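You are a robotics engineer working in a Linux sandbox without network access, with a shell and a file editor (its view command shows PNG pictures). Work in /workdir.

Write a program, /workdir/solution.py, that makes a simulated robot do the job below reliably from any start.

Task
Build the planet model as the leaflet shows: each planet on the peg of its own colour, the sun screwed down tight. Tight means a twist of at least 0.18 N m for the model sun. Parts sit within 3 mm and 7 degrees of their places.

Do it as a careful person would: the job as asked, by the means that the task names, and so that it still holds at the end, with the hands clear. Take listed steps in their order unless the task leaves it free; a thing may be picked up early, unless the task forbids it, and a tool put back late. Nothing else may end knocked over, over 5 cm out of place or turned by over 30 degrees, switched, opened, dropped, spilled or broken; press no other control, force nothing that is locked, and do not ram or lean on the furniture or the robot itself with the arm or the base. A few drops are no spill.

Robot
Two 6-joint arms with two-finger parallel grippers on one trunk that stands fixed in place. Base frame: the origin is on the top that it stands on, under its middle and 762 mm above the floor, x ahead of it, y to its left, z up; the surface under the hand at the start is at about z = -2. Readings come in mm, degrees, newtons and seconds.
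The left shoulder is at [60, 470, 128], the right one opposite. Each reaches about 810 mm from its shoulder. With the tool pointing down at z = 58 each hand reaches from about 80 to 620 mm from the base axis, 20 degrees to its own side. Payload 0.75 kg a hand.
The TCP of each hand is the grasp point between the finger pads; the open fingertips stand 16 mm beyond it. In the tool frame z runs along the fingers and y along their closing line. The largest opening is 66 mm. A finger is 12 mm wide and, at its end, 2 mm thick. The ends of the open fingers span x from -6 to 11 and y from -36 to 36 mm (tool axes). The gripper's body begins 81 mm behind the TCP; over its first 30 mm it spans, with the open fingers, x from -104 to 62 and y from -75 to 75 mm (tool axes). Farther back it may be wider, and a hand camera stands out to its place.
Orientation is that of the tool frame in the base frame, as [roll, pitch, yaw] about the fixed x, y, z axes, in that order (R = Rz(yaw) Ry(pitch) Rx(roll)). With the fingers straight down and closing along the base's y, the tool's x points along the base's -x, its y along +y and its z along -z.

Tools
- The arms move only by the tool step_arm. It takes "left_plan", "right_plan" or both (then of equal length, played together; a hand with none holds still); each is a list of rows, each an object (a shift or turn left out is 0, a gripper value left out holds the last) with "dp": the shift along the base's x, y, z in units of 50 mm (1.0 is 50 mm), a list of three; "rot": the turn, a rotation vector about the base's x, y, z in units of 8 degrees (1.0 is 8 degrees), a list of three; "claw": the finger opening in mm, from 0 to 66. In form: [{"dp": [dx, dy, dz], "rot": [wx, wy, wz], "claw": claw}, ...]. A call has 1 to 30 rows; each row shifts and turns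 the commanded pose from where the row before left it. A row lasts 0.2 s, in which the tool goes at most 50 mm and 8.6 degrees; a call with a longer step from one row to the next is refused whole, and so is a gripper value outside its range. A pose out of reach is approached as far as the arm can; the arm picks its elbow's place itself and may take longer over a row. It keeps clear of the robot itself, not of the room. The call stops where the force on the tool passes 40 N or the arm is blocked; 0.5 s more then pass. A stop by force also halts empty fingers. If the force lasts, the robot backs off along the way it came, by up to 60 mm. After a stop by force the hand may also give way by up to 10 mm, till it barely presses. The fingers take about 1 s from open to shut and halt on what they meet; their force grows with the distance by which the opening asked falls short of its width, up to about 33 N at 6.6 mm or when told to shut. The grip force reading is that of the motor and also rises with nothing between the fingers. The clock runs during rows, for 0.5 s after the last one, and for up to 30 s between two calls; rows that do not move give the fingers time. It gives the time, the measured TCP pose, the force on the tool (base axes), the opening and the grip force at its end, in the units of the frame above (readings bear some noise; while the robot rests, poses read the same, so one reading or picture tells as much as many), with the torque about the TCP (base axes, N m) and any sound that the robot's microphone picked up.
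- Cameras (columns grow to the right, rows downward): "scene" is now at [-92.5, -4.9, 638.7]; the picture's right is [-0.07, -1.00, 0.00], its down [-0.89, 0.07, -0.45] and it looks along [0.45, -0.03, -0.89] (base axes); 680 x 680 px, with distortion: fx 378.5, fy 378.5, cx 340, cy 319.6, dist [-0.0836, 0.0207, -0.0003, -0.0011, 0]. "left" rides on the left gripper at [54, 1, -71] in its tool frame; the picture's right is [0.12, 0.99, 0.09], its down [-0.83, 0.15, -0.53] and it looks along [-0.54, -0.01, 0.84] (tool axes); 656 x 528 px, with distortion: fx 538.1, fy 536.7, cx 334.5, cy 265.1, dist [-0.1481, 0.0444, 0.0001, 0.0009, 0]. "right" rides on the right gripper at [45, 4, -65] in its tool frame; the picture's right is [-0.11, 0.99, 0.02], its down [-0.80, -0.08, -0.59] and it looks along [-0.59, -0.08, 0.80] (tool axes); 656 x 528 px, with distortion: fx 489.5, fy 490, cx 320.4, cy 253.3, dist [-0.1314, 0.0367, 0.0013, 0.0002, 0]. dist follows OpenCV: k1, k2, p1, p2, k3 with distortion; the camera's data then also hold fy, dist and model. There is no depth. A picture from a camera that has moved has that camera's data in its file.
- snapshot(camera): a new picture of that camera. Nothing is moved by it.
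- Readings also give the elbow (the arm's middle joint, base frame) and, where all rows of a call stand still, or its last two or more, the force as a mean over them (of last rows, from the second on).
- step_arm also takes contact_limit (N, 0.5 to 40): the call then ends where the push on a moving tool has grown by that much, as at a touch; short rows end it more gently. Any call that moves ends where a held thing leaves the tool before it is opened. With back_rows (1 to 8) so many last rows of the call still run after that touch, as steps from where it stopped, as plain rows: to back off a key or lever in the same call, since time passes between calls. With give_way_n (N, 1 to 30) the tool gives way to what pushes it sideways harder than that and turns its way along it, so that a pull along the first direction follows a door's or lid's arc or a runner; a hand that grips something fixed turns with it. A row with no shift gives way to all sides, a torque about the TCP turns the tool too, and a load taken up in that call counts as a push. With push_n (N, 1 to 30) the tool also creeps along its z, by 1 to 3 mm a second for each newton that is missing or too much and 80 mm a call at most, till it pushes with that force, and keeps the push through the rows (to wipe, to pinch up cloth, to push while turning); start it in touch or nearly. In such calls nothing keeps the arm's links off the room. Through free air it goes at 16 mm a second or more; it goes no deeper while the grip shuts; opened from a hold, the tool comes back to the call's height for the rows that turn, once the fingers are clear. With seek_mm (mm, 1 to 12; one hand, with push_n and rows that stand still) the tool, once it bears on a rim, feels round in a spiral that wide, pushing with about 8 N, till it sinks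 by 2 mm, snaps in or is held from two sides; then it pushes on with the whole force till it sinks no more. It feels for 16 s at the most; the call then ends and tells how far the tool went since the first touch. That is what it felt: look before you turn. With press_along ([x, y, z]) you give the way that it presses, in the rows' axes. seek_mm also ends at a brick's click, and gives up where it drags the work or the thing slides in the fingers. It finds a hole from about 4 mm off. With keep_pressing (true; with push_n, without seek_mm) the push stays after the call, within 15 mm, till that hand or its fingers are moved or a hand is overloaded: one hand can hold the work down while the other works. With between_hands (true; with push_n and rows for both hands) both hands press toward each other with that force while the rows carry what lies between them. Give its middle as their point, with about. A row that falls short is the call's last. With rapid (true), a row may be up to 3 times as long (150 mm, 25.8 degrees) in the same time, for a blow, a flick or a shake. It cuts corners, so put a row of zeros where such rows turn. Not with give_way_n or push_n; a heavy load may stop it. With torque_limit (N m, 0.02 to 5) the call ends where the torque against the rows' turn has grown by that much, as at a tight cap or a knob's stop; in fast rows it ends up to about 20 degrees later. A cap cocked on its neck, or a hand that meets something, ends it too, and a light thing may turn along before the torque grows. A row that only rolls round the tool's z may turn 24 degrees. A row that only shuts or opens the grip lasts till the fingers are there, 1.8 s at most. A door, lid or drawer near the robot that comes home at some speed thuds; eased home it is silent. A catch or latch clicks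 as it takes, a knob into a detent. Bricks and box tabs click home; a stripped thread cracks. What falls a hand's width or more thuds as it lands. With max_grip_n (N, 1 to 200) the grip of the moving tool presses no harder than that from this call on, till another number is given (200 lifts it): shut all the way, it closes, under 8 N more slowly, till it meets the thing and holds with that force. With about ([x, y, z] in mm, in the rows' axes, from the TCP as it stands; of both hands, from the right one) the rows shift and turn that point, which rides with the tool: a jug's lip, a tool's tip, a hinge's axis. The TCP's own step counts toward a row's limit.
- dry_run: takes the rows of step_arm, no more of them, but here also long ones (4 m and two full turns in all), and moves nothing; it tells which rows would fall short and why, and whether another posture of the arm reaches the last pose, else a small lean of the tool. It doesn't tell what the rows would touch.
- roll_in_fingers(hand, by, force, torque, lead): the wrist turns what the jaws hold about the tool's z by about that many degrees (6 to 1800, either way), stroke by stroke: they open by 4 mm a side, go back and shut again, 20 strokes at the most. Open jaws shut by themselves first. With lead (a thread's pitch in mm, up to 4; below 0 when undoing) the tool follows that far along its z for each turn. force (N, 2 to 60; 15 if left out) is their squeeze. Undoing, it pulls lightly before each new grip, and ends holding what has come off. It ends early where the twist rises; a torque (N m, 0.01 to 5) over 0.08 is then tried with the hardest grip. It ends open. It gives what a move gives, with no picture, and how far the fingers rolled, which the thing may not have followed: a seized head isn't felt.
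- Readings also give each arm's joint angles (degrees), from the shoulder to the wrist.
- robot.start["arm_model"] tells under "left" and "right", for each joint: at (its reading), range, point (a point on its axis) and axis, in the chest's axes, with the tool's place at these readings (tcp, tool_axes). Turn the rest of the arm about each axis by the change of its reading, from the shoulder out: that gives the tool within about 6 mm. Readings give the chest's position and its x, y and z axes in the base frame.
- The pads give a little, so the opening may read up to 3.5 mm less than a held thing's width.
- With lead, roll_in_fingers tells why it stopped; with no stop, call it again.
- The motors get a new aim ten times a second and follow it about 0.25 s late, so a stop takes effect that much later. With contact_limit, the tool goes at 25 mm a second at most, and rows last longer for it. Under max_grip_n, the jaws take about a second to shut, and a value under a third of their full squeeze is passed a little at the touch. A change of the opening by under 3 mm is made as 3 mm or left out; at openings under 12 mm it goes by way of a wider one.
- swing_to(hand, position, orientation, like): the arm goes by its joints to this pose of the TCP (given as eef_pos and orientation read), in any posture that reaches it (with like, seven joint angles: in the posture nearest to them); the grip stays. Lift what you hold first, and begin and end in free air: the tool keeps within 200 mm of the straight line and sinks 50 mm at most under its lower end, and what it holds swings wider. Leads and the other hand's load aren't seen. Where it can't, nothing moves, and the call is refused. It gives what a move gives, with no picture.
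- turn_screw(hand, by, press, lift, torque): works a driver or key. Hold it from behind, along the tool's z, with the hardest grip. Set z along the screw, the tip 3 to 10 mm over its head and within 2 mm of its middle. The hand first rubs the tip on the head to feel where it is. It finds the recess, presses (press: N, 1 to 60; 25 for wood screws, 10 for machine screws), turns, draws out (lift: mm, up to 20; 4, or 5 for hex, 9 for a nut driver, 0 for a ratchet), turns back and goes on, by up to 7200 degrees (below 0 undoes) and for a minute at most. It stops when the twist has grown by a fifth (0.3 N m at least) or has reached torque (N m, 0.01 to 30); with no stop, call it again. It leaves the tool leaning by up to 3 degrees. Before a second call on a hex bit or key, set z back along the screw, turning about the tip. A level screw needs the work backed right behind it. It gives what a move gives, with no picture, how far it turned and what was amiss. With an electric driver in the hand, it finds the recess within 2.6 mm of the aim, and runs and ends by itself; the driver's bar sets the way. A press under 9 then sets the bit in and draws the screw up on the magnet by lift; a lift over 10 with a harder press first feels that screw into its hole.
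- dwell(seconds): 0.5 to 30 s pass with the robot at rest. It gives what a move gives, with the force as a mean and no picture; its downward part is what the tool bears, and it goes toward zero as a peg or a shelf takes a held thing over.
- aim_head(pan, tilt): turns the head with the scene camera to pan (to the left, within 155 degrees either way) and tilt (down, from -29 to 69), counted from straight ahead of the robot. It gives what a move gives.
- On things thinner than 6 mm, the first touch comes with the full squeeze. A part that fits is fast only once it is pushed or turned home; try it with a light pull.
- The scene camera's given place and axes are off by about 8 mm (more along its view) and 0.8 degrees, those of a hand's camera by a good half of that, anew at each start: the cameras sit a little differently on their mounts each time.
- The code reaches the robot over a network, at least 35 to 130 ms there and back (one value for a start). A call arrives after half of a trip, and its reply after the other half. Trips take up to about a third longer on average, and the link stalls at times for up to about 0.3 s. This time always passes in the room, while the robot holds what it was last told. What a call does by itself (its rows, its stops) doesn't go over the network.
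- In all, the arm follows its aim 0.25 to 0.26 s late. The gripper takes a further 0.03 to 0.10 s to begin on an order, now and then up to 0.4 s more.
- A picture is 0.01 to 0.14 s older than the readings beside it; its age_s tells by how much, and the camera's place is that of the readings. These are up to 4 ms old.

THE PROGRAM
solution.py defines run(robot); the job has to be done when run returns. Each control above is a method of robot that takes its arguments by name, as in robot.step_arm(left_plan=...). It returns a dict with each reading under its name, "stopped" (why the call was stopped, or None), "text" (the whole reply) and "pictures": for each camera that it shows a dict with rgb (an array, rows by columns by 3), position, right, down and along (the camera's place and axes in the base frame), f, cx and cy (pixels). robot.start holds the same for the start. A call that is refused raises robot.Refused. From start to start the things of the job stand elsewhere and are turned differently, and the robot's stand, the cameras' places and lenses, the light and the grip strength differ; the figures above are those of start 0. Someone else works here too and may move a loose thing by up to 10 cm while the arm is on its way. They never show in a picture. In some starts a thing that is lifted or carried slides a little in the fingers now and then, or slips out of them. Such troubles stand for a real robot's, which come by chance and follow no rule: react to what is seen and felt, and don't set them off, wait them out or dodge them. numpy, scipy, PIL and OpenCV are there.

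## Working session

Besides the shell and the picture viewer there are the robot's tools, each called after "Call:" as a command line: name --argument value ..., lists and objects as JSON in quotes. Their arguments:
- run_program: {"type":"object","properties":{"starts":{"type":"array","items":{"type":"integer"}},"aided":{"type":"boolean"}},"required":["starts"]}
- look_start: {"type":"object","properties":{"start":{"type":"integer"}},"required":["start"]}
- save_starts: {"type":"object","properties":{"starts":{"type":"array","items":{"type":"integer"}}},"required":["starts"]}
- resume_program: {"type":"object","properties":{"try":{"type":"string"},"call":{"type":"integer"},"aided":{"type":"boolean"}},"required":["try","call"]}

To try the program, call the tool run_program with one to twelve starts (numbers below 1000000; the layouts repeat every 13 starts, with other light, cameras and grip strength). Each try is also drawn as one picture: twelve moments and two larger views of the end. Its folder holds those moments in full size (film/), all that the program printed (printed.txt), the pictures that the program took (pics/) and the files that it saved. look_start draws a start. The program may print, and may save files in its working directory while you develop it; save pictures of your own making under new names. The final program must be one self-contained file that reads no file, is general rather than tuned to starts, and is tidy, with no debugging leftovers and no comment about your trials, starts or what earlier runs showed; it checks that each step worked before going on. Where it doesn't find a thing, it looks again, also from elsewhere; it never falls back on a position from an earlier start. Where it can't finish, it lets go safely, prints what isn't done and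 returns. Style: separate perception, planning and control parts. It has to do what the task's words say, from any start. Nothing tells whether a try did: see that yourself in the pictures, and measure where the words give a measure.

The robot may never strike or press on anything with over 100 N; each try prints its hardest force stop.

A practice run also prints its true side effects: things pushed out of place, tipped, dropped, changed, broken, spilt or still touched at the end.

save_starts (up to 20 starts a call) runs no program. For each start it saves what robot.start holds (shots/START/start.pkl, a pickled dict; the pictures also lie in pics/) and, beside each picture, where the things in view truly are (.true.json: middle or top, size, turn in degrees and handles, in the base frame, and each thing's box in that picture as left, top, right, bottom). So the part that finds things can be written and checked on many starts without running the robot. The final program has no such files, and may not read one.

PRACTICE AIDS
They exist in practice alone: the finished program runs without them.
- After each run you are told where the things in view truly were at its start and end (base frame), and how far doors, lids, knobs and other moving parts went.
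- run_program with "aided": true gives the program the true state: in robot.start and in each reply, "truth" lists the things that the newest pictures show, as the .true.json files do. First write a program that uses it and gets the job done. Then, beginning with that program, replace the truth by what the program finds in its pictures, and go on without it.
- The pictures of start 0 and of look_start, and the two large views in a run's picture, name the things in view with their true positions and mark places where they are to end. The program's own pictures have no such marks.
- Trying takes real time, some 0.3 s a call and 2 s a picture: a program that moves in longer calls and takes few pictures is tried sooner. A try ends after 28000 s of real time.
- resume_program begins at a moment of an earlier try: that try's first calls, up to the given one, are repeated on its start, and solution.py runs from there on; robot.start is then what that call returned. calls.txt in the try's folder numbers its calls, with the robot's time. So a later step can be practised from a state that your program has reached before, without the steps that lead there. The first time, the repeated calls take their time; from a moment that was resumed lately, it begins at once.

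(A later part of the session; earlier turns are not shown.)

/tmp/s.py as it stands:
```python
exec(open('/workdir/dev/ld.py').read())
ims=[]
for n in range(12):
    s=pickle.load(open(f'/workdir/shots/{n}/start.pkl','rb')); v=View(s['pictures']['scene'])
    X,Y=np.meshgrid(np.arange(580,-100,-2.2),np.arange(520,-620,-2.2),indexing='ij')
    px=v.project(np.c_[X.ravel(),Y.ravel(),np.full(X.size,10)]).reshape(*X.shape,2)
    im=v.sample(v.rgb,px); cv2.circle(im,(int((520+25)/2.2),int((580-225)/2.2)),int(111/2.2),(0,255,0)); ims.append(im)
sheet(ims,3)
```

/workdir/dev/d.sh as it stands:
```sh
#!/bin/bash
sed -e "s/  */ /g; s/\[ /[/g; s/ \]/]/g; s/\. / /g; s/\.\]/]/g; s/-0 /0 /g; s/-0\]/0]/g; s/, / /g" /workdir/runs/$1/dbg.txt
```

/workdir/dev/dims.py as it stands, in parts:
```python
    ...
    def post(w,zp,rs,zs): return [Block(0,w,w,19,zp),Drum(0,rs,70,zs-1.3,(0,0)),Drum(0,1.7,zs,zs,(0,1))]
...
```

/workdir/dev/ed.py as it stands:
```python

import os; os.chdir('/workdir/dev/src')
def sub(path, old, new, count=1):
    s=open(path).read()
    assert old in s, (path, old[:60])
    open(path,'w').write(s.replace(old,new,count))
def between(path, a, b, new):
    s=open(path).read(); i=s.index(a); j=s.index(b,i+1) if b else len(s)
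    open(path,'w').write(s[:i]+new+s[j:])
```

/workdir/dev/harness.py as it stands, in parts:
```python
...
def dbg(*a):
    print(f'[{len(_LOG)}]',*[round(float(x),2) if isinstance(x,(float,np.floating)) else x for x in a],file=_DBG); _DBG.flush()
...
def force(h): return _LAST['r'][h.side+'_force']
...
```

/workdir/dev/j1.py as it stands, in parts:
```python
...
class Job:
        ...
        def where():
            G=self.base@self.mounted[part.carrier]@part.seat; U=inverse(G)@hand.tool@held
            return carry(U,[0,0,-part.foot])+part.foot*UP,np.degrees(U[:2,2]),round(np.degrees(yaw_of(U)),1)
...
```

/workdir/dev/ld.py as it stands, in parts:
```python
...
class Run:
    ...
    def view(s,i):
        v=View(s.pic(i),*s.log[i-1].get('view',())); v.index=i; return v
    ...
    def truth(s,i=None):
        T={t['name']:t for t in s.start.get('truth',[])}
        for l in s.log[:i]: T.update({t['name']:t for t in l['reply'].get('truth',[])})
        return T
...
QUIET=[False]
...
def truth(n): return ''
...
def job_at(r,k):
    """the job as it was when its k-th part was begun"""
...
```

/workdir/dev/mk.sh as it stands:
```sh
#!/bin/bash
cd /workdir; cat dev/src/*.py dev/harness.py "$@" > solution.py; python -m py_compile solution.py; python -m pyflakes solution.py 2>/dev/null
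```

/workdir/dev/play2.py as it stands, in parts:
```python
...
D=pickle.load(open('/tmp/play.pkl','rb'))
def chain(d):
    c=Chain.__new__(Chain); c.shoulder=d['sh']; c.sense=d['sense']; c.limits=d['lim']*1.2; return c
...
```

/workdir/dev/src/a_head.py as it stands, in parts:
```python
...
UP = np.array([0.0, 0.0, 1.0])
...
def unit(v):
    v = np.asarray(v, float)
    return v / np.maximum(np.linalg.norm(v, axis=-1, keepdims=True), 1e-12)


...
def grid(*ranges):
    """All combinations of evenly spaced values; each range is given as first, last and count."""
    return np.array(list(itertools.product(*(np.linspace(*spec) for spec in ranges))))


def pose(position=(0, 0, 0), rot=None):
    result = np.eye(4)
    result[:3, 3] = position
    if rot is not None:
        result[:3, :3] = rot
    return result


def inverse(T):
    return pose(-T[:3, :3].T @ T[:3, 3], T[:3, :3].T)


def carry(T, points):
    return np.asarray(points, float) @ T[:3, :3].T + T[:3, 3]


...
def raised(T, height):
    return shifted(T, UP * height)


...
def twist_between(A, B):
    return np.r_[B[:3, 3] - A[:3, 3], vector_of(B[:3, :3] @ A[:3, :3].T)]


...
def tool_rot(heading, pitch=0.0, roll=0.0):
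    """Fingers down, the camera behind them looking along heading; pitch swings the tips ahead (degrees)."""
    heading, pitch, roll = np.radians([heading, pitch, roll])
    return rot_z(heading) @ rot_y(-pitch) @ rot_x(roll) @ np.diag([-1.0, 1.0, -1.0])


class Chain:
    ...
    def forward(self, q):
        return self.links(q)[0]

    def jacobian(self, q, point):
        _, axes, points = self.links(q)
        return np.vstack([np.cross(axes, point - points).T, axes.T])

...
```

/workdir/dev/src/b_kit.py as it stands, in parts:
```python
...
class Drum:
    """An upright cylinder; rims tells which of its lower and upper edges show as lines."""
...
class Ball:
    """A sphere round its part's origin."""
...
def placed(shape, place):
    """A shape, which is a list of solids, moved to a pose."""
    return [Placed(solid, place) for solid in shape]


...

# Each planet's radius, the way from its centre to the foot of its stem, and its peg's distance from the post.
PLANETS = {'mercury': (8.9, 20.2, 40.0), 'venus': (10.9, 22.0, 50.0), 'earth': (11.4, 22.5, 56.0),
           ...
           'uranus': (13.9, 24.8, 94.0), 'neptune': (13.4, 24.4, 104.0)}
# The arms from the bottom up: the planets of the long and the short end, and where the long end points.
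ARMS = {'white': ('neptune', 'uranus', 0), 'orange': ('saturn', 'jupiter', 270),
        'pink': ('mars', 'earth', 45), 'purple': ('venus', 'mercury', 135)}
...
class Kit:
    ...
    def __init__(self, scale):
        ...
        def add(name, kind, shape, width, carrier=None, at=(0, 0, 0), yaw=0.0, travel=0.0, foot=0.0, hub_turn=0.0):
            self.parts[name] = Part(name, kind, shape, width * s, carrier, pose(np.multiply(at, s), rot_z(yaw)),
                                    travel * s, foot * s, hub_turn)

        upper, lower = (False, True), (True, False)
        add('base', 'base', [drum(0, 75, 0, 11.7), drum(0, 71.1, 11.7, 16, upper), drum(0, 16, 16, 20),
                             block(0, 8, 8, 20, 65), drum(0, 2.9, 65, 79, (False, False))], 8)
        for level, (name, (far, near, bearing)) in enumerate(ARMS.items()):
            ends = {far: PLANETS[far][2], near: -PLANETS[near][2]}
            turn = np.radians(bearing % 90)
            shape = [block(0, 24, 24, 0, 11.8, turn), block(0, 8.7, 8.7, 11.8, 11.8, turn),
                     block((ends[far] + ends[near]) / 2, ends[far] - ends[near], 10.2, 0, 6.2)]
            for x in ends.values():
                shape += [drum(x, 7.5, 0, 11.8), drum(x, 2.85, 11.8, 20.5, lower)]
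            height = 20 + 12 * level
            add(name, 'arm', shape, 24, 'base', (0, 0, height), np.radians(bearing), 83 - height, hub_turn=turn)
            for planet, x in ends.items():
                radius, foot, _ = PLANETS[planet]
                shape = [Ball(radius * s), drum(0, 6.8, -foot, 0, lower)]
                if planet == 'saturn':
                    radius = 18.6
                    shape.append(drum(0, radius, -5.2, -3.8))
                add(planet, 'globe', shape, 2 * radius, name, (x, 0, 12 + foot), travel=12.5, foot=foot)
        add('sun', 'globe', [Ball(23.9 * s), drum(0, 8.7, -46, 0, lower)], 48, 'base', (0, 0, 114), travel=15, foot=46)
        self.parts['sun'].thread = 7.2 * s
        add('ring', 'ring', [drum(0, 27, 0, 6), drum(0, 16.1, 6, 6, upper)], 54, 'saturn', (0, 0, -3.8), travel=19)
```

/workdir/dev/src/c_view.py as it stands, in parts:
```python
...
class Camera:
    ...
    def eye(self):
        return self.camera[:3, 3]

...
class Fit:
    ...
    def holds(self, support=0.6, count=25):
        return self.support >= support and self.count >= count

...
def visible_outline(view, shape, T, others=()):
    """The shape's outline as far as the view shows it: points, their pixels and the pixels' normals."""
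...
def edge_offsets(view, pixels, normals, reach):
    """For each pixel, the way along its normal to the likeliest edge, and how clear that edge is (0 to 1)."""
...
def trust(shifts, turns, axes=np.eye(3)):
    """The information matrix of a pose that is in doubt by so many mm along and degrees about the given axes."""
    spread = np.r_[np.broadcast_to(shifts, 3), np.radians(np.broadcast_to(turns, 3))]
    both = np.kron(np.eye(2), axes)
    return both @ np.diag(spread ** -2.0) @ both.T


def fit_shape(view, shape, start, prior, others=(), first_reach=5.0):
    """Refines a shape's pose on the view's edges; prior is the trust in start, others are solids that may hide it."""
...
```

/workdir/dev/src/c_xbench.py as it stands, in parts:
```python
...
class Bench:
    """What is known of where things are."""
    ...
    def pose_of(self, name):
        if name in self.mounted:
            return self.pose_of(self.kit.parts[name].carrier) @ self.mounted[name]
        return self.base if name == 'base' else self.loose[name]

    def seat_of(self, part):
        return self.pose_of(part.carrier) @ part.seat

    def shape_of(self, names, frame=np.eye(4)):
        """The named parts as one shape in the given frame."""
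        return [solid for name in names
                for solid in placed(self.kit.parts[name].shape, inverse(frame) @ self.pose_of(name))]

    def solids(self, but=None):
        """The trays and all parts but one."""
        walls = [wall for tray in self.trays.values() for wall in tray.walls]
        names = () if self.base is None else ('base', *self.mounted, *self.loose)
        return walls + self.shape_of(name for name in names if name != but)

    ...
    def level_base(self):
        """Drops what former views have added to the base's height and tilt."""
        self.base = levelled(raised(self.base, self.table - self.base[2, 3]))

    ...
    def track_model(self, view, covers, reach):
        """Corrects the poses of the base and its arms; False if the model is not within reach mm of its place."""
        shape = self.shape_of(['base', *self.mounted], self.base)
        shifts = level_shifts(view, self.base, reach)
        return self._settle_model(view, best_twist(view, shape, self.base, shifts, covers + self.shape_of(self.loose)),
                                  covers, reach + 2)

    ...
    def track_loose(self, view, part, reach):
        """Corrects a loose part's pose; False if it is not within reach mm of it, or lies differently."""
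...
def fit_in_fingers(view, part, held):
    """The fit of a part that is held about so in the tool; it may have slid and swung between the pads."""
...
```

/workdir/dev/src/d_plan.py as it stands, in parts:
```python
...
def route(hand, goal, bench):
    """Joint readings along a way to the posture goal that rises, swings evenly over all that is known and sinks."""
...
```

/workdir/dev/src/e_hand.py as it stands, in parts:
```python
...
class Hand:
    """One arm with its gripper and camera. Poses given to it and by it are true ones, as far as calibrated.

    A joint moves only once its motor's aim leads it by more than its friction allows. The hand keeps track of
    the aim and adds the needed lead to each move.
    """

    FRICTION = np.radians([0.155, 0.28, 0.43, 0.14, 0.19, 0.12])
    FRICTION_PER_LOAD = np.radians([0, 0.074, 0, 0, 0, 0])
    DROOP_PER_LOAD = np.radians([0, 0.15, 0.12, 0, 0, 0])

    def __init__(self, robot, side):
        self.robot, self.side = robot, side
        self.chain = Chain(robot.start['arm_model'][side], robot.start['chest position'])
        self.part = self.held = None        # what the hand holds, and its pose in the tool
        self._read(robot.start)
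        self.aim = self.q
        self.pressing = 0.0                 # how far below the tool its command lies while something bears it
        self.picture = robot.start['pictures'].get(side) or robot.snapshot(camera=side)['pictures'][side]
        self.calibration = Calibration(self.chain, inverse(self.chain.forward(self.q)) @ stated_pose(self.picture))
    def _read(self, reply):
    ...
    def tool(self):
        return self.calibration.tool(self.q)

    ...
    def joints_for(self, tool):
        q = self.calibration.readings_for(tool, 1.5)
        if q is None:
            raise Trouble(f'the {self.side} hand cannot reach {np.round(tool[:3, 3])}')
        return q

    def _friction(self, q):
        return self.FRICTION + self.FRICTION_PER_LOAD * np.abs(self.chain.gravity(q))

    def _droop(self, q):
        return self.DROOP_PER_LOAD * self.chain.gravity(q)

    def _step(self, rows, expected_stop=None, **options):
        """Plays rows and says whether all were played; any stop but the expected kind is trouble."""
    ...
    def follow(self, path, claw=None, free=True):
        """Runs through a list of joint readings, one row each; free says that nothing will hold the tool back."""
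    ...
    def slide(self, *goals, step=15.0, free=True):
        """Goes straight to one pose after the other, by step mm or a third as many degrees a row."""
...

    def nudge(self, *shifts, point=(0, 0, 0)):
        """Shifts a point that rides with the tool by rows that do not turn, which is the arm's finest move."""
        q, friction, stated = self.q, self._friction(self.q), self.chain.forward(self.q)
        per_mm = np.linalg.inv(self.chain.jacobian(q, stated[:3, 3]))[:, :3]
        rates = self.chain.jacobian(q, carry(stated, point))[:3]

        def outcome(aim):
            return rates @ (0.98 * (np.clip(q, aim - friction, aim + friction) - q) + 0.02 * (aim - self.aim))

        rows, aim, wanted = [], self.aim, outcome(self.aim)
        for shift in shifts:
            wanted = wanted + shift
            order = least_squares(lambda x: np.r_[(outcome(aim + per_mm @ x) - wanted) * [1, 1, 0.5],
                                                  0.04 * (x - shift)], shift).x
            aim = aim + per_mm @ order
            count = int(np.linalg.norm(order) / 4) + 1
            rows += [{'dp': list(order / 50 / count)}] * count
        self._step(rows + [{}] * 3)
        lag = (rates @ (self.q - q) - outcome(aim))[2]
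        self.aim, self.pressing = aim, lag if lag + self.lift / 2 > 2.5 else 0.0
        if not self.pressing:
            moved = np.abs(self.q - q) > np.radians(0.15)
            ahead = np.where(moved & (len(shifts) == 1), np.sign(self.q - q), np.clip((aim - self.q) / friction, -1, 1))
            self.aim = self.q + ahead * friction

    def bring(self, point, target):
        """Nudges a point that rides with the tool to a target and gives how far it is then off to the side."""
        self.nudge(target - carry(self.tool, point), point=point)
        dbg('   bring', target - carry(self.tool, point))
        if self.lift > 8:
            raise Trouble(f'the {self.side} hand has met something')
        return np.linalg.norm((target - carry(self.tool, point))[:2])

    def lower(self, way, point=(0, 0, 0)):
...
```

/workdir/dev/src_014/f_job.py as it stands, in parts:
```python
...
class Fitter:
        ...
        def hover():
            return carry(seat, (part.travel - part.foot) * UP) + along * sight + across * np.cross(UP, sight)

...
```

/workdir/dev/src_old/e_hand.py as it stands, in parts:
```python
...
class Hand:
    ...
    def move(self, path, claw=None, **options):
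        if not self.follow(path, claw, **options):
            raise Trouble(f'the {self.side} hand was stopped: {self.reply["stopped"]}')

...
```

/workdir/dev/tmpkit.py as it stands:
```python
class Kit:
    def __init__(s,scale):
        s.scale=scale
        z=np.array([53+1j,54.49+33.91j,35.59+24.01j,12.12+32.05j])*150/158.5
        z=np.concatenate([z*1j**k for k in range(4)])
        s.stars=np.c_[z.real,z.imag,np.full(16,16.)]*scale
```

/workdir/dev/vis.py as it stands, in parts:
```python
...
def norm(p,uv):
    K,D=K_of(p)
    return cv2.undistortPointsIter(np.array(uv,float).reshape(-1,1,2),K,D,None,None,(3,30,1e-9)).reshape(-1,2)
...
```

```bash
cd /workdir; cat > /tmp/x_jog.py <<'E'

def _jog(h,dq,extra=3,centre=True):
    q=h.q; f=h._friction(q)
    aim=q+dq+np.sign(dq)*f
    if not centre: aim=np.where(dq==0,h.aim,aim)
    tw=twist_between(*(h.chain.forward(a-h._droop(a)) for a in (h.aim,aim)))/np.repeat([50.0,np.radians(8)],3)
    h._step([{'dp':list(tw[:3]),'rot':list(tw[3:])}]+[{}]*extra)
    moved=h.q-q
    h.aim=np.where(np.abs(moved)>np.radians(0.12),0.5*aim+0.5*(h.q+np.sign(moved)*f),aim)
    dbg('J',np.degrees(dq),'err',np.degrees(moved-dq),'mm',h.chain.jacobian(q,carry(h.chain.forward(q),[5,0,25]))[:3]@(moved-dq),force(h))
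def _run(robot):
    h=Hand(robot,'right'); b=Bench()
    T=pose([235,-15,170],tool_rot(70,8))
    h.follow(route(h,h.joints_for(raised(T,30)),b))
    E=np.radians(np.eye(6))
    for rep in range(3):
        h.slide(raised(T,14),raised(T,6),step=8)
        dbg('slid',np.degrees(h.q-h.joints_for(raised(T,6))))
        for dq in (0*E[0],.3*E[1],.15*E[4],.15*E[4],-.2*E[4],.2*E[3],.1*E[3],-.2*E[3],.1*E[3]+.1*E[4],.3*E[1],.3*E[1],.6*E[1],.3*E[1]):
            _jog(h,dq,extra=(3,1,0)[rep])
E
dev/mk.sh /tmp/x_jog.py
```

```text
(no output)
```

Call:
run_program --starts '[7]' --aided true

```text
start 7: the program ran to its end; ended at 3 s after 1 calls; force stops 0; side effects: none; picture: runs/017_start7/film.png
truly, at the start (base frame, mm): star base middle [289.0, -9.0, 38.0], turned -71.0 degrees; white orbit arm middle [211.0, 214.0, 22.0], turned 100.0 degrees; orange orbit arm middle [271.0, 239.0, 22.0], turned -79.0 degrees; pink orbit arm middle [314.0, 254.0, 22.0], turned -83.0 degrees; purple orbit arm middle [363.0, 268.0, 22.0], turned -84.0 degrees; planet mercury middle [279.0, -318.0, 17.0], turned -14.0 degrees; planet venus middle [301.0, -467.0, 19.0], turned -160.0 degrees; planet earth middle [369.0, -444.0, 19.0], turned -106.0 degrees; planet mars middle [431.0, -319.0, 18.0], turned -24.0 degrees; planet jupiter middle [341.0, -356.0, 27.0], turned -21.0 degrees; planet saturn middle [284.0, -373.0, 23.0], turned 122.0 degrees; planet uranus middle [399.0, -270.0, 22.0], turned 123.0 degrees; planet neptune middle [324.0, -300.0, 21.0], turned -6.0 degrees; planet ring middle [384.0, 159.0, 16.0], turned 87.0 degrees; model sun middle [434.0, -408.0, 37.0], turned -17.0 degrees; parts tray middle [291.0, 227.0, 7.0], turned -80.0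 degrees
truly, at the end (base frame, mm): star base middle [289.0, -9.0, 38.0], turned -71.0 degrees; white orbit arm middle [211.0, 214.0, 22.0], turned 100.0 degrees; orange orbit arm middle [271.0, 239.0, 22.0], turned -79.0 degrees; pink orbit arm middle [314.0, 254.0, 22.0], turned -83.0 degrees; purple orbit arm middle [363.0, 268.0, 22.0], turned -84.0 degrees; planet mercury middle [279.0, -318.0, 17.0], turned -14.0 degrees; planet venus middle [301.0, -467.0, 19.0], turned -160.0 degrees; planet earth middle [369.0, -444.0, 19.0], turned -106.0 degrees; planet mars middle [431.0, -319.0, 18.0], turned -24.0 degrees; planet jupiter middle [341.0, -356.0, 27.0], turned -21.0 degrees; planet saturn middle [284.0, -373.0, 23.0], turned 122.0 degrees; planet uranus middle [399.0, -270.0, 22.0], turned 123.0 degrees; planet neptune middle [324.0, -300.0, 21.0], turned -6.0 degrees; planet ring middle [384.0, 159.0, 16.0], turned 87.0 degrees; model sun middle [434.0, -408.0, 37.0], turned -17.0 degrees; parts tray middle [291.0, 227.0, 7.0], turned -80.0 degrees
Traceback (most recent call last):
  File "solution.py", line 2308, in run
    _run(R)
    ~~~~^^^
  File "solution.py", line 2327, in _run
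    h.follow(route(h,h.joints_for(raised(T,30)),b))
    ~~~~~~~~^^^^^^^^^^^^^^^^^^^^^^^^^^^^^^^^^^^^^^^
  File "solution.py", line 1602, in follow
    raise Trouble(f'the {self.side} hand fell short of its goal')
<run_path>.Trouble: the right hand fell short of its goal
```

```bash
cd /workdir; dev/d.sh 017_start7 | cut -c1-150
```

```text
[1] ROBOT step_arm ['right hand out of reach approached as far as the arm can: row 10 (row 10: the arm would meet the other arm; short by 27.0 mm and 
[1] Traceback (most recent call last):
 File "solution.py" line 2308 in run
 _run(R)
 ~~~~^^^
 File "solution.py" line 2327 in _run
 h.follow(route(h,h.joints_for(raised(T,30)),b))
 ~~~~~~~~^^^^^^^^^^^^^^^^^^^^^^^^^^^^^^^^^^^^^^^
 File "solution.py" line 1602 in follow
 raise Trouble(f'the {self.side} hand fell short of its goal')
<run_path>.Trouble: the right hand fell short of its goal

[1] END 2.6 real 2 cpu 1
```

```bash
cd /workdir; sed -i "s/h=Hand(robot,'right'); b=Bench()/b=Bench(); c=Crew(robot,b); c.park(); h=c.right/" /tmp/x_jog.py; dev/mk.sh /tmp/x_jog.py
```

```text
(no output)
```

Call:
run_program --starts '[7]' --aided true

```text
start 7: the program ran to its end; ended at 56 s after 45 calls; force stops 0; side effects: none; picture: runs/018_start7/film.png
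truly, at the start (base frame, mm): star base middle [289.0, -9.0, 38.0], turned -71.0 degrees; white orbit arm middle [211.0, 214.0, 22.0], turned 100.0 degrees; orange orbit arm middle [271.0, 239.0, 22.0], turned -79.0 degrees; pink orbit arm middle [314.0, 254.0, 22.0], turned -83.0 degrees; purple orbit arm middle [363.0, 268.0, 22.0], turned -84.0 degrees; planet mercury middle [279.0, -318.0, 17.0], turned -14.0 degrees; planet venus middle [301.0, -467.0, 19.0], turned -160.0 degrees; planet earth middle [369.0, -444.0, 19.0], turned -106.0 degrees; planet mars middle [431.0, -319.0, 18.0], turned -24.0 degrees; planet jupiter middle [341.0, -356.0, 27.0], turned -21.0 degrees; planet saturn middle [284.0, -373.0, 23.0], turned 122.0 degrees; planet uranus middle [399.0, -270.0, 22.0], turned 123.0 degrees; planet neptune middle [324.0, -300.0, 21.0], turned -6.0 degrees; planet ring middle [384.0, 159.0, 16.0], turned 87.0 degrees; model sun middle [434.0, -408.0, 37.0], turned -17.0 degrees; parts tray middle [291.0, 227.0, 7.0], turned -80.0 degrees
truly, at the end (base frame, mm): star base middle [289.0, -9.0, 38.0], turned -71.0 degrees; white orbit arm middle [211.0, 214.0, 22.0], turned 100.0 degrees; orange orbit arm middle [271.0, 239.0, 22.0], turned -79.0 degrees; pink orbit arm middle [314.0, 254.0, 22.0], turned -83.0 degrees; purple orbit arm middle [363.0, 268.0, 22.0], turned -84.0 degrees; planet mercury middle [279.0, -318.0, 17.0], turned -14.0 degrees; planet venus middle [301.0, -467.0, 19.0], turned -160.0 degrees; planet earth middle [369.0, -444.0, 19.0], turned -106.0 degrees; planet mars middle [431.0, -319.0, 18.0], turned -24.0 degrees; planet jupiter middle [341.0, -356.0, 27.0], turned -21.0 degrees; planet saturn middle [284.0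, -373.0, 23.0], turned 122.0 degrees; planet uranus middle [399.0, -270.0, 22.0], turned 123.0 degrees; planet neptune middle [324.0, -300.0, 21.0], turned -6.0 degrees; planet ring middle [384.0, 159.0, 16.0], turned 87.0 degrees; model sun middle [434.0, -408.0, 37.0], turned -17.0 degrees; blunt pencil middle [252.0, 462.0, 1.0], turned 97.0 degrees
```

```bash
cd /workdir; dev/d.sh 018_start7 | cut -c1-150
```

```text
[4] slid [-0.03 -0.21 0.28 -0.05 0.01 0.1]
[5] J [0 0 0 0 0 0] err [-0.01 -0.01 0.03 -0.14 -0.09 0.01] mm [0.6 -0.03 -0.08] [0.6 2.5 0.4]
[6] J [0 0.3 0 0 0 0] err [0 -0.23 0.09 0 -0.08 0] mm [-0.05 -0.13 1.5] [0.2 1.1 1.0]
[7] J [0 0 0 0 0.15 0] err [0.01 0 0.05 0.04 0.1 0] mm [-0.47 -0.45 -0.33] [0.3 1.8 0.0]
[8] J [0 0 0 0 0.15 0] err [0 0 0.33 0 -0.14 0] mm [-0.32 -0.74 -1.81] [1.0 3.0 0.7]
[9] J [0 0 0 0 -0.2 0] err [-0.01 -0.01 0.01 0 0.01 0] mm [0.05 -0.12 0.01] [0.2 0.1 -0.3]
[10] J [0 0 0 0.2 0 0] err [0.02 0.01 -0.02 0.01 -0.11 0.03] mm [-0.03 0.55 0.09] [0.3 2.2 0.2]
[11] J [0 0 0 0.1 0 0] err [0 0 0 -0.1 0 0] mm [0.36 -0.14 0] [1.2 0.3 0.1]
[12] J [0 0 0 -0.2 0 0] err [-0.02 -0.01 0 0.1 -0.19 0] mm [0.05 0.77 0.19] [0.4 0.0 -0.7]
[13] J [0 0 0 0.1 0.1 0] err [0.01 -0.01 -0.01 0.1 -0.1 -0.01] mm [-0.28 0.55 0.13] [-0.8 0.7 -0.1]
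[14] J [0 0.3 0 0 0 0] err [0 -0.29 0 0 0 0] mm [-0.04 -0.1 2.45] [-0.5 -1.1 0.5]
[15] J [0 0.3 0 0 0 0] err [0.01 -0.05 0.03 0 0.01 0] mm [-0.17 -0.12 0.27] [-0.3 -1.5 -1.3]
[16] J [0 0.6 0 0 0 0] err [-0.04 -0.13 -0.01 -0.01 -0.01 -0.01] mm [0.35 -0.1 1.19] [0.1 -1.3 -0.2]
[17] J [0 0.3 0 0 0 0] err [0 -0.1 0.01 0 0 0] mm [-0.05 -0.04 0.75] [-0.5 -0.8 0.4]
[18] slid [0 -0.27 0.2 -0.04 -0.15 0.11]
[19] J [0 0 0 0 0 0] err [-0.01 -0.01 0 0 0.07 0] mm [-0.01 -0.3 0.03] [0.6 0.7 0.0]
[20] J [0 0.3 0 0 0 0] err [-0.04 0.03 -0.02 0.05 0.17 0.02] mm [-0.08 -0.56 -0.24] [-0.9 -1.5 0.1]
[21] J [0 0 0 0 0.15 0] err [0 -0.04 0.01 0.16 0.28 -0.11] mm [-1.03 -0.86 0.15] [0.7 0.5 0.0]
[22] J [0 0 0 0 0.15 0] err [-0.01 0.02 -0.02 -0.1 -0.07 0.01] mm [0.52 0.15 -0.03] [-0.4 -0.1 -0.9]
[23] J [0 0 0 0 -0.2 0] err [-0.01 0 -0.02 0 0.19 0] mm [-0.2 -0.65 0.01] [-0.2 -1.4 -1.4]
[24] J [0 0 0 0.2 0 0] err [0 -0.01 0.02 0.1 -0.08 0.02] mm [-0.26 0.34 0] [-1.1 -0.9 -0.6]
[25] J [0 0 0 0.1 0 0] err [0 0 0 -0.1 0 0] mm [0.36 -0.14 0] [-0.9 -1.1 -0.6]
[26] J [0 0 0 -0.2 0 0] err [0 0.04 -0.4 -0.43 0.27 0.01] mm [1.75 -0.01 1.82] [-0.3 -1.4 -1.5]
[27] J [0 0 0 0.1 0.1 0] err [-0.01 -0.01 0.01 0.03 -0.16 -0.01] mm [0.14 0.58 0.1] [1.7 2.6 2.0]
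[28] J [0 0.3 0 0 0 0] err [0.02 0.18 0.03 0 0.02 0.01] mm [-0.18 -0.06 -1.74] [-0.5 -1.6 0.4]
[29] J [0 0.3 0 0 0 0] err [-0.04 0.16 0.03 -0.01 -0.2 -0.01] mm [0.59 0.51 -1.42] [-0.1 -0.7 0.1]
[30] J [0 0.6 0 0 0 0] err [0 0.22 0.09 0 -0.04 0] mm [-0.07 -0.16 -2.35] [-0.7 -2.6 -0.2]
[31] J [0 0.3 0 0 0 0] err [-0.02 -0.02 -0.03 -0.01 0 -0.01] mm [0.22 0.03 0.31] [-1.2 -2.1 0.3]
[32] slid [-0.06 -0.3 0.33 0.08 -0.42 0.02]
[33] J [0 0 0 0 0 0] err [0.04 0 0.09 -0.15 -0.07 0.13] mm [0.22 -0.16 -0.45] [1.4 0.2 0.4]
[34] J [0 0.3 0 0 0 0] err [-0.02 -0.06 -0.02 -0.01 0 -0.01] mm [0.22 -0.05 0.62] [0.6 -0.4 -0.1]
[35] J [0 0 0 0 0.15 0] err [0.03 0 0.01 0.04 0.26 0.01] mm [-0.75 -0.81 -0.12] [0.0 0.1 -0.5]
[36] J [0 0 0 0 0.15 0] err [0 0.01 -0.01 0 -0.06 0] mm [0.09 0.28 -0.03] [1.5 1.6 0.5]
[37] J [0 0 0 0 -0.2 0] err [0 0 -0.03 0.3 -0.11 -0.02] mm [-0.88 0.91 0.18] [1.4 1.6 1.2]
[38] J [0 0 0 0.2 0 0] err [0.01 -0.01 0.02 -0.2 -0.19 0] mm [0.87 0.34 0.09] [1.1 2.2 0.5]
[39] J [0 0 0 0.1 0 0] err [0 0 0 -0.1 0 0] mm [0.36 -0.14 0] [1.8 2.4 0.1]
[40] J [0 0 0 -0.2 0 0] err [0 0 -0.01 0.07 0 0.01] mm [-0.26 0.14 0] [0.2 2.5 0.7]
[41] J [0 0 0 0.1 0.1 0] err [-0.02 -0.01 -0.01 -0.07 0.3 -0.01] mm [0 -1.23 -0.06] [0.1 0.1 -0.5]
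[42] J [0 0.3 0 0 0 0] err [0.01 -0.03 0.02 0.06 -0.01 0] mm [-0.31 0.05 0.18] [-1.0 -1.3 0.6]
[43] J [0 0.3 0 0 0 0] err [-0.02 0.05 0.03 -0.01 -0.16 -0.01] mm [0.35 0.42 -0.57] [-0.8 -2.0 -0.4]
[44] J [0 0.6 0 0 0 0] err [0 0.04 -0.06 0.03 0.33 0] mm [-0.46 -0.91 -0.17] [-0.7 -2.6 -0.9]
[45] J [0 0.3 0 0 0 0] err [0 -0.08 0.01 0 -0.25 0] mm [0.32 0.84 0.68] [-0.3 -1.2 1.0]
[45] END 56.0 real 44 cpu 1
```

```bash
cd /workdir; python dev/play.py 014_start0 014_start5 014_start7 014_start11 015_start7 016_start7; cat > /tmp/p3.py <<'E'
src=open('/workdir/dev/play2.py').read().split("N=[d for")[0]; exec(src)
ok=lambda p,d: d['A'] is not None and d['trans'] and not d['claw'] and d['f'][2]<2.5 and p['f'][2]<2.5 and len(d['tw'])<7
for p,d in zip(D,D[1:]):
    d['good']=ok(p,d)
    if d['good']: d['e']=np.degrees(d['q1']-d['q0']-d['pred']); d['mv']=np.abs(np.degrees(d['pred']))>0.15
N=[d for d in D if d.get('good')]
M=np.array([d['e'][[1,2,4]] for d in N if d['mv'][[1,2,4]].all() and np.abs(d['e']).max()<0.5]); print(len(M),M.std(0),np.corrcoef(M.T),M.sum(1).std())
for j in (1,2,4):
    P=np.array([(p['e'][j],d['e'][j]) for p,d in zip(D,D[1:]) if p.get('good') and d.get('good') and p['mv'][j] and d['mv'][j] and p['pred'][j]*d['pred'][j]>0 and abs(p['e'][j])<.4 and abs(d['e'][j])<.4]); print(j+1,len(P),P.std(0),np.corrcoef(P.T)[0,1])
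for n in (4,5,6):
    M=np.array([d['e'][4] for d in N if len(d['tw'])==n and d['mv'][4] and d['s0'][4]*d['pred'][4]>0]); print('rows',n,len(M),M.std())
M=np.array([(np.linalg.norm(d['tw'][:,:3].sum(0)),d['e'][4]) for d in N if d['mv'][4] and d['s0'][4]*d['pred'][4]>0])
for lo,hi in ((0,2.2),(2.2,3.5),(3.5,5),(5,7),(7,20)):
    k=(M[:,0]>lo)&(M[:,0]<=hi); print(lo,k.sum(),M[k,1].std())
E
python /tmp/p3.py
```

```text
2572
306 [0.1  0.14 0.12] [[ 1.   -0.46  0.1 ]
 [-0.46  1.   -0.68]
 [ 0.1  -0.68  1.  ]] 0.10533937725168412
2 196 [0.09 0.09] -0.31141152747409284
3 358 [0.13 0.13] -0.21733777328387052
5 442 [0.12 0.11] -0.21705924161316414
rows 4 355 0.1352389407489413
rows 5 123 0.11260230828596351
rows 6 3 0.09189998197318437
0 78 0.10724459062052721
2.2 120 0.11093633407324216
3.5 94 0.10051122443744749
5 91 0.12537152277138466
7 261 0.14622945436381052
```

```bash
cd /workdir; cat > dev/simnudge.py <<'E'
exec(open('/workdir/dev/ld.py').read())
import sys
QUIET[0]=True
r=Run('014_start7'); j=job_at(r,4); h=j.crew.right; rng=np.random.default_rng(0)
class Sim:
    def reset(s,q):
        s.f=h._friction(q)*np.exp(rng.normal(0,.15,6)); s.q=q+np.radians(rng.normal(0,.15,6)); way=np.array([rng.choice([-1,1]),1,1,rng.choice([-1,1]),-1,0.])*[rng.uniform(0,1),1,1,rng.uniform(0,1),1,1]
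        s.aim=s.q+way*s.f; s.fresh=np.zeros(6); h.q=s.q.copy(); h.aim=s.q+np.clip(way+rng.normal(0,.3,6),-1,1)*h._friction(q); h.pressing=0; h.lift=0; s.calls=0
    def step(s,rows,*a,**k):
        s.calls+=1; s.path=[s.q.copy()]
        d=sum(np.array(x.get('dp',[0,0,0]))*50 for x in rows); P=np.linalg.inv(h.chain.jacobian(s.q,h.chain.forward(s.q)[:3,3]))[:,:3]
        sig=np.radians([.07,.09,.12,.08,.11,.08]); fresh=rng.normal(0,.5,6)*sig; new=s.aim+P@d+rng.normal(0,.7,6)*sig+fresh-s.fresh; s.fresh=fresh
        for t in np.linspace(.05,1,20): a=s.aim+(new-s.aim)*t; s.q=np.clip(s.q,a-s.f,a+s.f); s.path.append(s.q)
        s.aim=new; h.q=s.q+np.radians(rng.normal(0,.01,6))
S=Sim(); h._step=S.step
pt=np.array([5,0,25.])
def trial(tol,nmax,gap,down):
    T=pose([235+rng.uniform(-70,70),-15+rng.uniform(-70,40),95],tool_rot(70,8)); S.reset(h.joints_for(raised(T,6))); hover=carry(T,pt)
    for k in range(nmax):
        if h.bring(pt,hover+UP*(1.5 if k==0 else 0))<tol and (k or nmax>4): break
    n=S.calls; e0=carry(h.tool,pt)-hover; early=e0[2]<-gap
    for k in range(6):
        h.nudge(-max(carry(h.tool,pt)[2]-hover[2]+gap+down,1.5)*UP,point=pt)
        for q in S.path:
            p=carry(h.calibration.tool(q),pt)-hover
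            if p[2]<-gap: return np.linalg.norm(p[:2]),n,np.linalg.norm(e0[:2]),early,S.calls
    return 9,n,0,0,S.calls
for args in ((.55,4,3.8,1.7),(.55,4,2.5,1),(.4,6,2.5,1),(.3,6,2.5,1),(.4,6,3.5,1)):
    t0=time.time(); R=np.array([trial(*args) for _ in range(200)],float); print(args,'err',np.percentile(R[:,0],[50,80,95]),'brings',R[:,1].mean(),'hover',np.median(R[:,2]).round(2),'early',R[:,3].mean(),'calls',R[:,4].mean(),round(time.time()-t0))
E
python dev/simnudge.py
python - <<'E'
exec(open('/workdir/dev/ed.py').read())
between('e_hand.py','    def nudge(','    def bring(','''    def nudge(self, *shifts, point=(0, 0, 0)):
        """Shifts a point that rides with the tool by rows that do not turn, which is the arm's finest move.

        The rows are chosen to miss least on average, which leaves joints at rest that need not move.
        """
        q, friction, stated = self.q, self._friction(self.q), self.chain.forward(self.q)
        per_mm = np.linalg.inv(self.chain.jacobian(q, stated[:3, 3]))[:, :3]
        rates = self.chain.jacobian(q, carry(stated, point))[:3]

        def outcome(aim):
            return (0.98 * (np.clip(q, aim - friction, aim + friction) - q) + 0.02 * (aim - self.aim)) @ rates.T

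        def misses(order):
            return np.r_[((outcome(aim + per_mm @ order + self.SCATTER) - wanted) * [1, 1, 0.35]).ravel(),
                         0.2 * (order - shift)]

        rows, aim, wanted = [], self.aim, outcome(self.aim)
        for shift in shifts:
            wanted = wanted + shift
            start = min(shift + grid(*[(-4, 4, 5)] * 3), key=lambda order: np.sum(misses(order) ** 2))
            order = least_squares(misses, start).x
            aim = aim + per_mm @ order
            count = int(np.linalg.norm(order) / 4) + 1
            rows += [{'dp': list(order / 50 / count)}] * count
        self._step(rows + [{}] * 3)
        lag = (rates @ (self.q - q) - outcome(aim))[2]
        self.aim, self.pressing = aim, lag if lag + self.lift / 2 > 2.5 else 0.0
        if not self.pressing:
            moved = np.abs(self.q - q) > np.radians(0.1)
            ahead = np.where(moved & (len(shifts) == 1), np.sign(self.q - q), np.clip((aim - self.q) / friction, -1, 1))
            self.aim = self.q + ahead * friction

''')
sub('e_hand.py','''    DROOP_PER_LOAD = np.radians([0, 0.15, 0.12, 0, 0, 0])
''','''    DROOP_PER_LOAD = np.radians([0, 0.15, 0.12, 0, 0, 0])
    SCATTER = np.radians(0.12) * np.vstack([np.random.default_rng(0).normal(size=(24, 6)) * side for side in (-1, 1)])
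''')
E
python dev/simnudge.py
```

```text
(0.55, 4, 3.8, 1.7) err [0.94 1.53 2.27] brings 3.25 hover 0.51 early 0.0 calls 4.395 4
(0.55, 4, 2.5, 1) err [0.95 1.44 2.73] brings 3.34 hover 0.56 early 0.02 calls 4.62 4
(0.4, 6, 2.5, 1) err [0.82 1.4  2.42] brings 4.335 hover 0.38 early 0.01 calls 5.635 5
(0.3, 6, 2.5, 1) err [0.73 1.5  2.67] brings 4.775 hover 0.5 early 0.015 calls 6.16 5
(0.4, 6, 3.5, 1) err [0.81 1.48 2.59] brings 4.28 hover 0.36 early 0.005 calls 5.555 5
(0.55, 4, 3.8, 1.7) err [0.71 1.18 2.22] brings 2.97 hover 0.43 early 0.0 calls 4.185 7
(0.55, 4, 2.5, 1) err [0.64 1.13 9.  ] brings 2.835 hover 0.45 early 0.0 calls 4.36 7
(0.4, 6, 2.5, 1) err [0.66 1.38 9.  ] brings 3.595 hover 0.33 early 0.01 calls 5.25 9
(0.3, 6, 2.5, 1) err [0.69 1.63 9.  ] brings 4.445 hover 0.25 early 0.0 calls 6.4 11
(0.4, 6, 3.5, 1) err [0.75 1.41 9.  ] brings 3.825 hover 0.35 early 0.0 calls 5.39 9
```

```bash
cd /workdir; python - <<'E'
exec(open('/workdir/dev/ed.py').read())
sub('e_hand.py','''            return np.r_[((outcome(aim + per_mm @ order + self.SCATTER) - wanted) * [1, 1, 0.35]).ravel(),
                         0.2 * (order - shift)]
''','''            miss = outcome(aim + per_mm @ order + self.SCATTER) - wanted
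            return np.r_[miss[:, :2].ravel() / len(miss) ** 0.5, WZ * miss[:, 2].mean(), 0.03 * (order - shift)]
''')
E
for w in 0.25 0.5 1.0; do echo W $w; sed -e "s/^for args in .*/WZ=$w\nfor args in ((.45,5,3.8,1.7),(.45,5,2.5,1.5),(.45,5,1.8,1.5)):/" dev/simnudge.py > /tmp/s.py; python /tmp/s.py; done
```

```text
W 0.25
(0.45, 5, 3.8, 1.7) err [0.67 1.27 9.  ] brings 3.14 hover 0.34 early 0.0 calls 4.68 8
(0.45, 5, 2.5, 1.5) err [0.63 1.46 9.  ] brings 2.99 hover 0.34 early 0.005 calls 4.705 9
(0.45, 5, 1.8, 1.5) err [0.58 1.49 9.  ] brings 3.15 hover 0.37 early 0.03 calls 4.95 9
W 0.5
(0.45, 5, 3.8, 1.7) err [0.71 1.21 1.97] brings 3.355 hover 0.4 early 0.0 calls 4.455 7
(0.45, 5, 2.5, 1.5) err [0.64 1.2  2.03] brings 3.24 hover 0.37 early 0.0 calls 4.395 8
(0.45, 5, 1.8, 1.5) err [0.61 1.08 1.63] brings 3.325 hover 0.4 early 0.01 calls 4.44 7
W 1.0
(0.45, 5, 3.8, 1.7) err [0.75 1.27 2.06] brings 3.385 hover 0.38 early 0.0 calls 4.45 7
(0.45, 5, 2.5, 1.5) err [0.62 1.18 2.21] brings 3.12 hover 0.39 early 0.005 calls 4.185 7
(0.45, 5, 1.8, 1.5) err [0.62 1.11 2.02] brings 3.32 hover 0.41 early 0.015 calls 4.395 7
```

```bash
cd /workdir; sed -i 's/WZ \* miss/0.6 * miss/' dev/src/e_hand.py; cat > /tmp/t3.py <<'E'
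exec(open('/workdir/dev/ld.py').read())
import sys
QUIET[0]=True
r=Run(sys.argv[1]); calls=[S['call'] for S in r.notes['states']]
obs={}
for i in sorted({f[0] for f in r.notes['fits'] if f[1]=='model'}):
    k=max(k for k,c in enumerate(calls) if c<=i) if i>=calls[0] else None
    if k is None: continue
    j=job_at(r,k); b=j.bench
    if 'sun' not in b.mounted: continue
    v=r.view(i); b.level_base(); names=[n for n in b.mounted if b.kit.parts[n].kind=='globe']; M=dict(b.mounted)
    if not b.track_model(v,[],6): continue
    cov=b.shape_of(names); b.mounted={n:T for n,T in b.mounted.items() if n in ARMS}
    if not b.track_model(v,cov,2): continue
    for n in names: b.mounted[n]=M[n]
    for n in names:
        p=b.kit.parts[n]; T=b.pose_of(n)
        f=fit_shape(v,p.shape[:1],T,trust(4,1),b.solids(n)+placed(p.shape[1:],T),7.0)
        if f.holds(0.75,60): obs.setdefault(n,[]).append((i,carry(inverse(b.seat_of(p)),v.eye),carry(inverse(b.seat_of(p)),f.pose[:3,3])))
for n,O in obs.items():
    E=np.array([o[1] for o in O]); C=np.array([o[2] for o in O]); U=unit(C-E); W=[np.eye(3)-np.outer(u,u) for u in U]
    c=np.linalg.solve(sum(W)+0.01*np.eye(3),sum(w@x for w,x in zip(W,C))); d=np.linalg.norm(c-E,axis=1); ratio=d/np.linalg.norm(C-E,axis=1); R=b.kit.parts[n].shape[0].radius/b.kit.scale
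    print(n,len(O),'centre',c,'cond',np.linalg.eigvalsh(sum(W))[0].round(2),'R',round(R,1),'->',(R*np.median(ratio)).round(2),'+-',(R*ratio.std()).round(2),'near',(R*np.median(ratio[d<160])).round(2) if (d<160).any() else '')
print(b.kit.scale)
E
python /tmp/t3.py 015_start7; python /tmp/t3.py 014_start5;  python - <<'E'
exec(open('/workdir/dev/ld.py').read())
for n in (0,5,7,11):
    r=Run(f'014_start{n}'); T=r.truth(1); s=r.notes['states'][0]['scale']
    print(round(s,4),{k.split()[-1] if 'planet' in k else k.split()[0]:[int(x) for x in v['size']] for k,v in T.items() if k.split()[0] in ('planet','star','white','orange','model')})
E
```

```text
sun 6 centre [-0.06 -0.08 -0.26] cond 1.94 R 23.9 -> 23.88 +- 0.12 near 23.61
venus 8 centre [-0.32  0.17  0.23] cond 1.62 R 10.9 -> 10.98 +- 0.13 near 10.99
mercury 5 centre [ 0.09  0.07 -0.14] cond 1.4 R 8.9 -> 8.9 +- 0.04 near 8.91
earth 6 centre [-0.17 -0.35 -0.1 ] cond 1.34 R 11.4 -> 11.51 +- 0.17 near 11.7
mars 5 centre [-0.11 -0.06 -0.07] cond 2.09 R 9.9 -> 9.9 +- 0.06 near 9.98
jupiter 2 centre [ 0.17 -0.57 -0.42] cond 0.66 R 18.9 -> 18.95 +- 0.2 near 19.15
saturn 5 centre [ 0.23 -0.02  0.23] cond 1.61 R 15.4 -> 15.42 +- 0.12 near 15.41
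uranus 4 centre [ 0.08  0.14 -0.05] cond 0.28 R 13.9 -> 13.93 +- 0.08 near 14.05
neptune 5 centre [-0.08 -0.13  0.1 ] cond 1.56 R 13.4 -> 13.3 +- 0.05 near 13.41
0.9986302064560815
sun 1 centre [ 0.1  -0.09  0.26] cond 0.0 R 23.9 -> 24.01 +- 0.0 near 24.01
venus 2 centre [ 0.06  0.41 -0.22] cond 0.36 R 10.9 -> 10.98 +- 0.14 near 10.98
earth 1 centre [-0.22 -0.23  0.07] cond -0.0 R 11.4 -> 11.44 +- 0.0 near 11.44
mars 1 centre [ 0.37 -0.41 -0.13] cond -0.0 R 9.9 -> 9.97 +- 0.0 near 9.97
0.9384149816586245
0.9856 {'star': [148, 148, 81], 'white': [210, 24, 22], 'orange': [181, 24, 22], 'mercury': [18, 18, 29], 'venus': [22, 22, 33], 'earth': [23, 23, 34], 'mars': [20, 20, 31], 'jupiter': [38, 38, 48], 'saturn': [37, 37, 41], 'uranus': [28, 28, 39], 'neptune': [27, 27, 38], 'ring': [53, 53, 6], 'model': [47, 47, 69]}
0.9384 {'star': [141, 141, 77], 'white': [201, 23, 21], 'orange': [173, 23, 21], 'mercury': [17, 17, 27], 'venus': [21, 21, 31], 'earth': [22, 22, 32], 'mars': [19, 19, 29], 'jupiter': [36, 36, 46], 'saturn': [35, 35, 40], 'uranus': [26, 26, 37], 'neptune': [25, 25, 36], 'ring': [51, 51, 6], 'model': [45, 45, 66]}
0.9986 {'star': [150, 150, 82], 'white': [213, 24, 22], 'orange': [183, 24, 22], 'mercury': [18, 18, 29], 'venus': [22, 22, 33], 'earth': [23, 23, 34], 'mars': [20, 20, 31], 'jupiter': [38, 38, 49], 'saturn': [37, 37, 42], 'uranus': [28, 28, 39], 'neptune': [27, 27, 38], 'ring': [54, 54, 6], 'model': [48, 48, 70]}
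0.9683 {'star': [146, 146, 80], 'white': [207, 23, 21], 'orange': [178, 23, 21], 'mercury': [18, 18, 28], 'venus': [21, 21, 32], 'earth': [22, 22, 33], 'mars': [19, 19, 30], 'jupiter': [37, 37, 48], 'saturn': [36, 36, 41], 'uranus': [27, 27, 38], 'neptune': [26, 26, 37], 'ring': [53, 53, 6], 'model': [47, 47, 68]}
```

```bash
cd /workdir; python - <<'E'
exec(open('/workdir/dev/ed.py').read())
between('b_kit.py',"# Each planet's radius","# The arms from",'''# Each planet's radius and its peg's distance from the post.
PLANETS = {'mercury': (9, 40), 'venus': (11, 50), 'earth': (11.5, 56), 'mars': (10, 68),
           'jupiter': (19, 76), 'saturn': (15.5, 92), 'uranus': (14, 94), 'neptune': (13.5, 104)}
''')
sub('b_kit.py',"ends = {far: PLANETS[far][2], near: -PLANETS[near][2]}","ends = {far: PLANETS[far][1], near: -PLANETS[near][1]}")
sub('b_kit.py',"                radius, foot, _ = PLANETS[planet]\n","                radius = PLANETS[planet][0]\n                foot = radius + 11\n")
sub('b_kit.py',"Ball(23.9 * s)","Ball(23.95 * s)")
E
cat > /tmp/t4.py <<'E'
exec(open('/workdir/dev/ld.py').read())
import sys
QUIET[0]=True
def resid(v,shape,T,others=()):
    _,px,nm=visible_outline(v,shape,T,others)
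    if not len(px): return np.zeros(0),np.zeros(0)
    o,c=edge_offsets(v,px,nm,3); return o,c
for run in sys.argv[1:]:
  r=Run(run); calls=[S['call'] for S in r.notes['states']]; done=set()
  for f in r.notes['fits']:
    i=f[0]
    if not f[1].startswith('held') or f[1] in done: continue
    done.add(f[1]); n=f[1].split()[1]
    k=max(k for k,c in enumerate(calls) if c<=i); j=job_at(r,k); b=j.bench; p=b.kit.parts[n]; s=b.kit.scale
    if p.kind!='globe': continue
    L=[g[0] for g in r.notes['fits'] if g[1]=='loose '+n and g[0]<i][-2:]
    zs=[]
    for l in L: b.track_loose(r.view(l),p,18); zs.append(b.loose[n][2,3]-p.foot-b.table)
    side=r.log[i-1]['args']['camera']; h=getattr(j.crew,side); h._read(r.log[i-3]['reply']); held=inverse(h.tool)@b.loose[n]
    v=r.view(i); fit=fit_in_fingers(v,p,held); T=fit.pose; out=[]
    for rad in np.arange(-.4,.61,.1)+p.shape[1].radius/s:
        sh=[p.shape[0],Drum(0,rad*s,-p.foot,0,(True,False))]+p.shape[2:]
        g=fit_shape(v,sh,T,trust(2,3)); o,c=resid(v,sh[1:2],g.pose,placed(sh[::2],g.pose)); out.append((np.mean(np.minimum(o**2,1.5)) if len(o) else 9,rad))
    d=inverse(v.tool)@T
    print(run,f'{n:8s}','foot z in tray',np.round(zs,1),'held-pre (tool)',np.round(twist_between(held,d)*[1,1,1,57,57,57],1),round(fit.support,2),'stem',np.round(min(out),2),len(o))
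E
python /tmp/t4.py 015_start7 014_start5 014_start0
```

```text
015_start7 sun      foot z in tray [5.  5.3] held-pre (tool) [ 0.6  0.4 -0.1  0.5  0.4 -0.2] 0.83 stem [0.03 8.7 ] 27
015_start7 mercury  foot z in tray [4.6 5.6] held-pre (tool) [-0.5 -0.4  0.7 -0.9  0.4  0.3] 0.8 stem [0.16 6.9 ] 36
015_start7 venus    foot z in tray [6.4 6. ] held-pre (tool) [ 0.1 -0.2  0.6  0.1  0.4 -0.1] 0.72 stem [0.04 7.  ] 43
015_start7 earth    foot z in tray [2.7 4.3] held-pre (tool) [-0.1 -0.1 -0.5 -0.4  0.3  0.2] 0.97 stem [0.03 6.8 ] 44
015_start7 mars     foot z in tray [1.9 3.8] held-pre (tool) [ 2.4 -0.6 -2.4  0.2 -0.6 -0.1] 0.88 stem [0.03 6.8 ] 39
015_start7 jupiter  foot z in tray [4.4 4.9] held-pre (tool) [-0.4 -1.6 -0.1 -1.7  0.6  1.3] 0.87 stem [0.02 7.  ] 25
015_start7 saturn   foot z in tray [4.4 4.5] held-pre (tool) [ 0.  -0.5  0.2 -0.2 -0.7  0.2] 0.69 stem [0.02 7.  ] 18
015_start7 uranus   foot z in tray [5.3 5.3] held-pre (tool) [ 0.2  1.1  0.1  2.4  0.2 -1. ] 0.96 stem [0.03 7.  ] 35
015_start7 neptune  foot z in tray [2.2 3.9] held-pre (tool) [ 0.   0.5 -1.   1.2  0.2 -0.5] 0.96 stem [0.03 6.9 ] 38
014_start5 sun      foot z in tray [2.6 2.8] held-pre (tool) [ 0.2  0.4  0.2 -0.1  0.5  0.2] 0.95 stem [0.23 8.6 ] 24
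014_start5 venus    foot z in tray [3.1 2.5] held-pre (tool) [ 0.1  1.3 -0.5  2.1  0.1 -4.4] 0.89 stem [0.05 6.9 ] 49
014_start5 earth    foot z in tray [1.7 2.5] held-pre (tool) [ 0.5  0.4 -0.9  0.5 -0.3 -1. ] 0.84 stem [0.1 7. ] 47
014_start5 mars     foot z in tray [0.7 2.3] held-pre (tool) [ 0.4 -0.5 -0.8 -0.5  0.   1. ] 0.92 stem [0.03 6.9 ] 47
014_start5 jupiter  foot z in tray [-0.1  1.1] held-pre (tool) [ 1.  -0.3 -2.3 -0.2  0.2  0.3] 0.86 stem [0.05 7.  ] 32
014_start0 sun      foot z in tray [2.4 2.6] held-pre (tool) [-0.1  0.3 -0.  -0.1  0.7  0.2] 0.88 stem [0.05 8.9 ] 30
```

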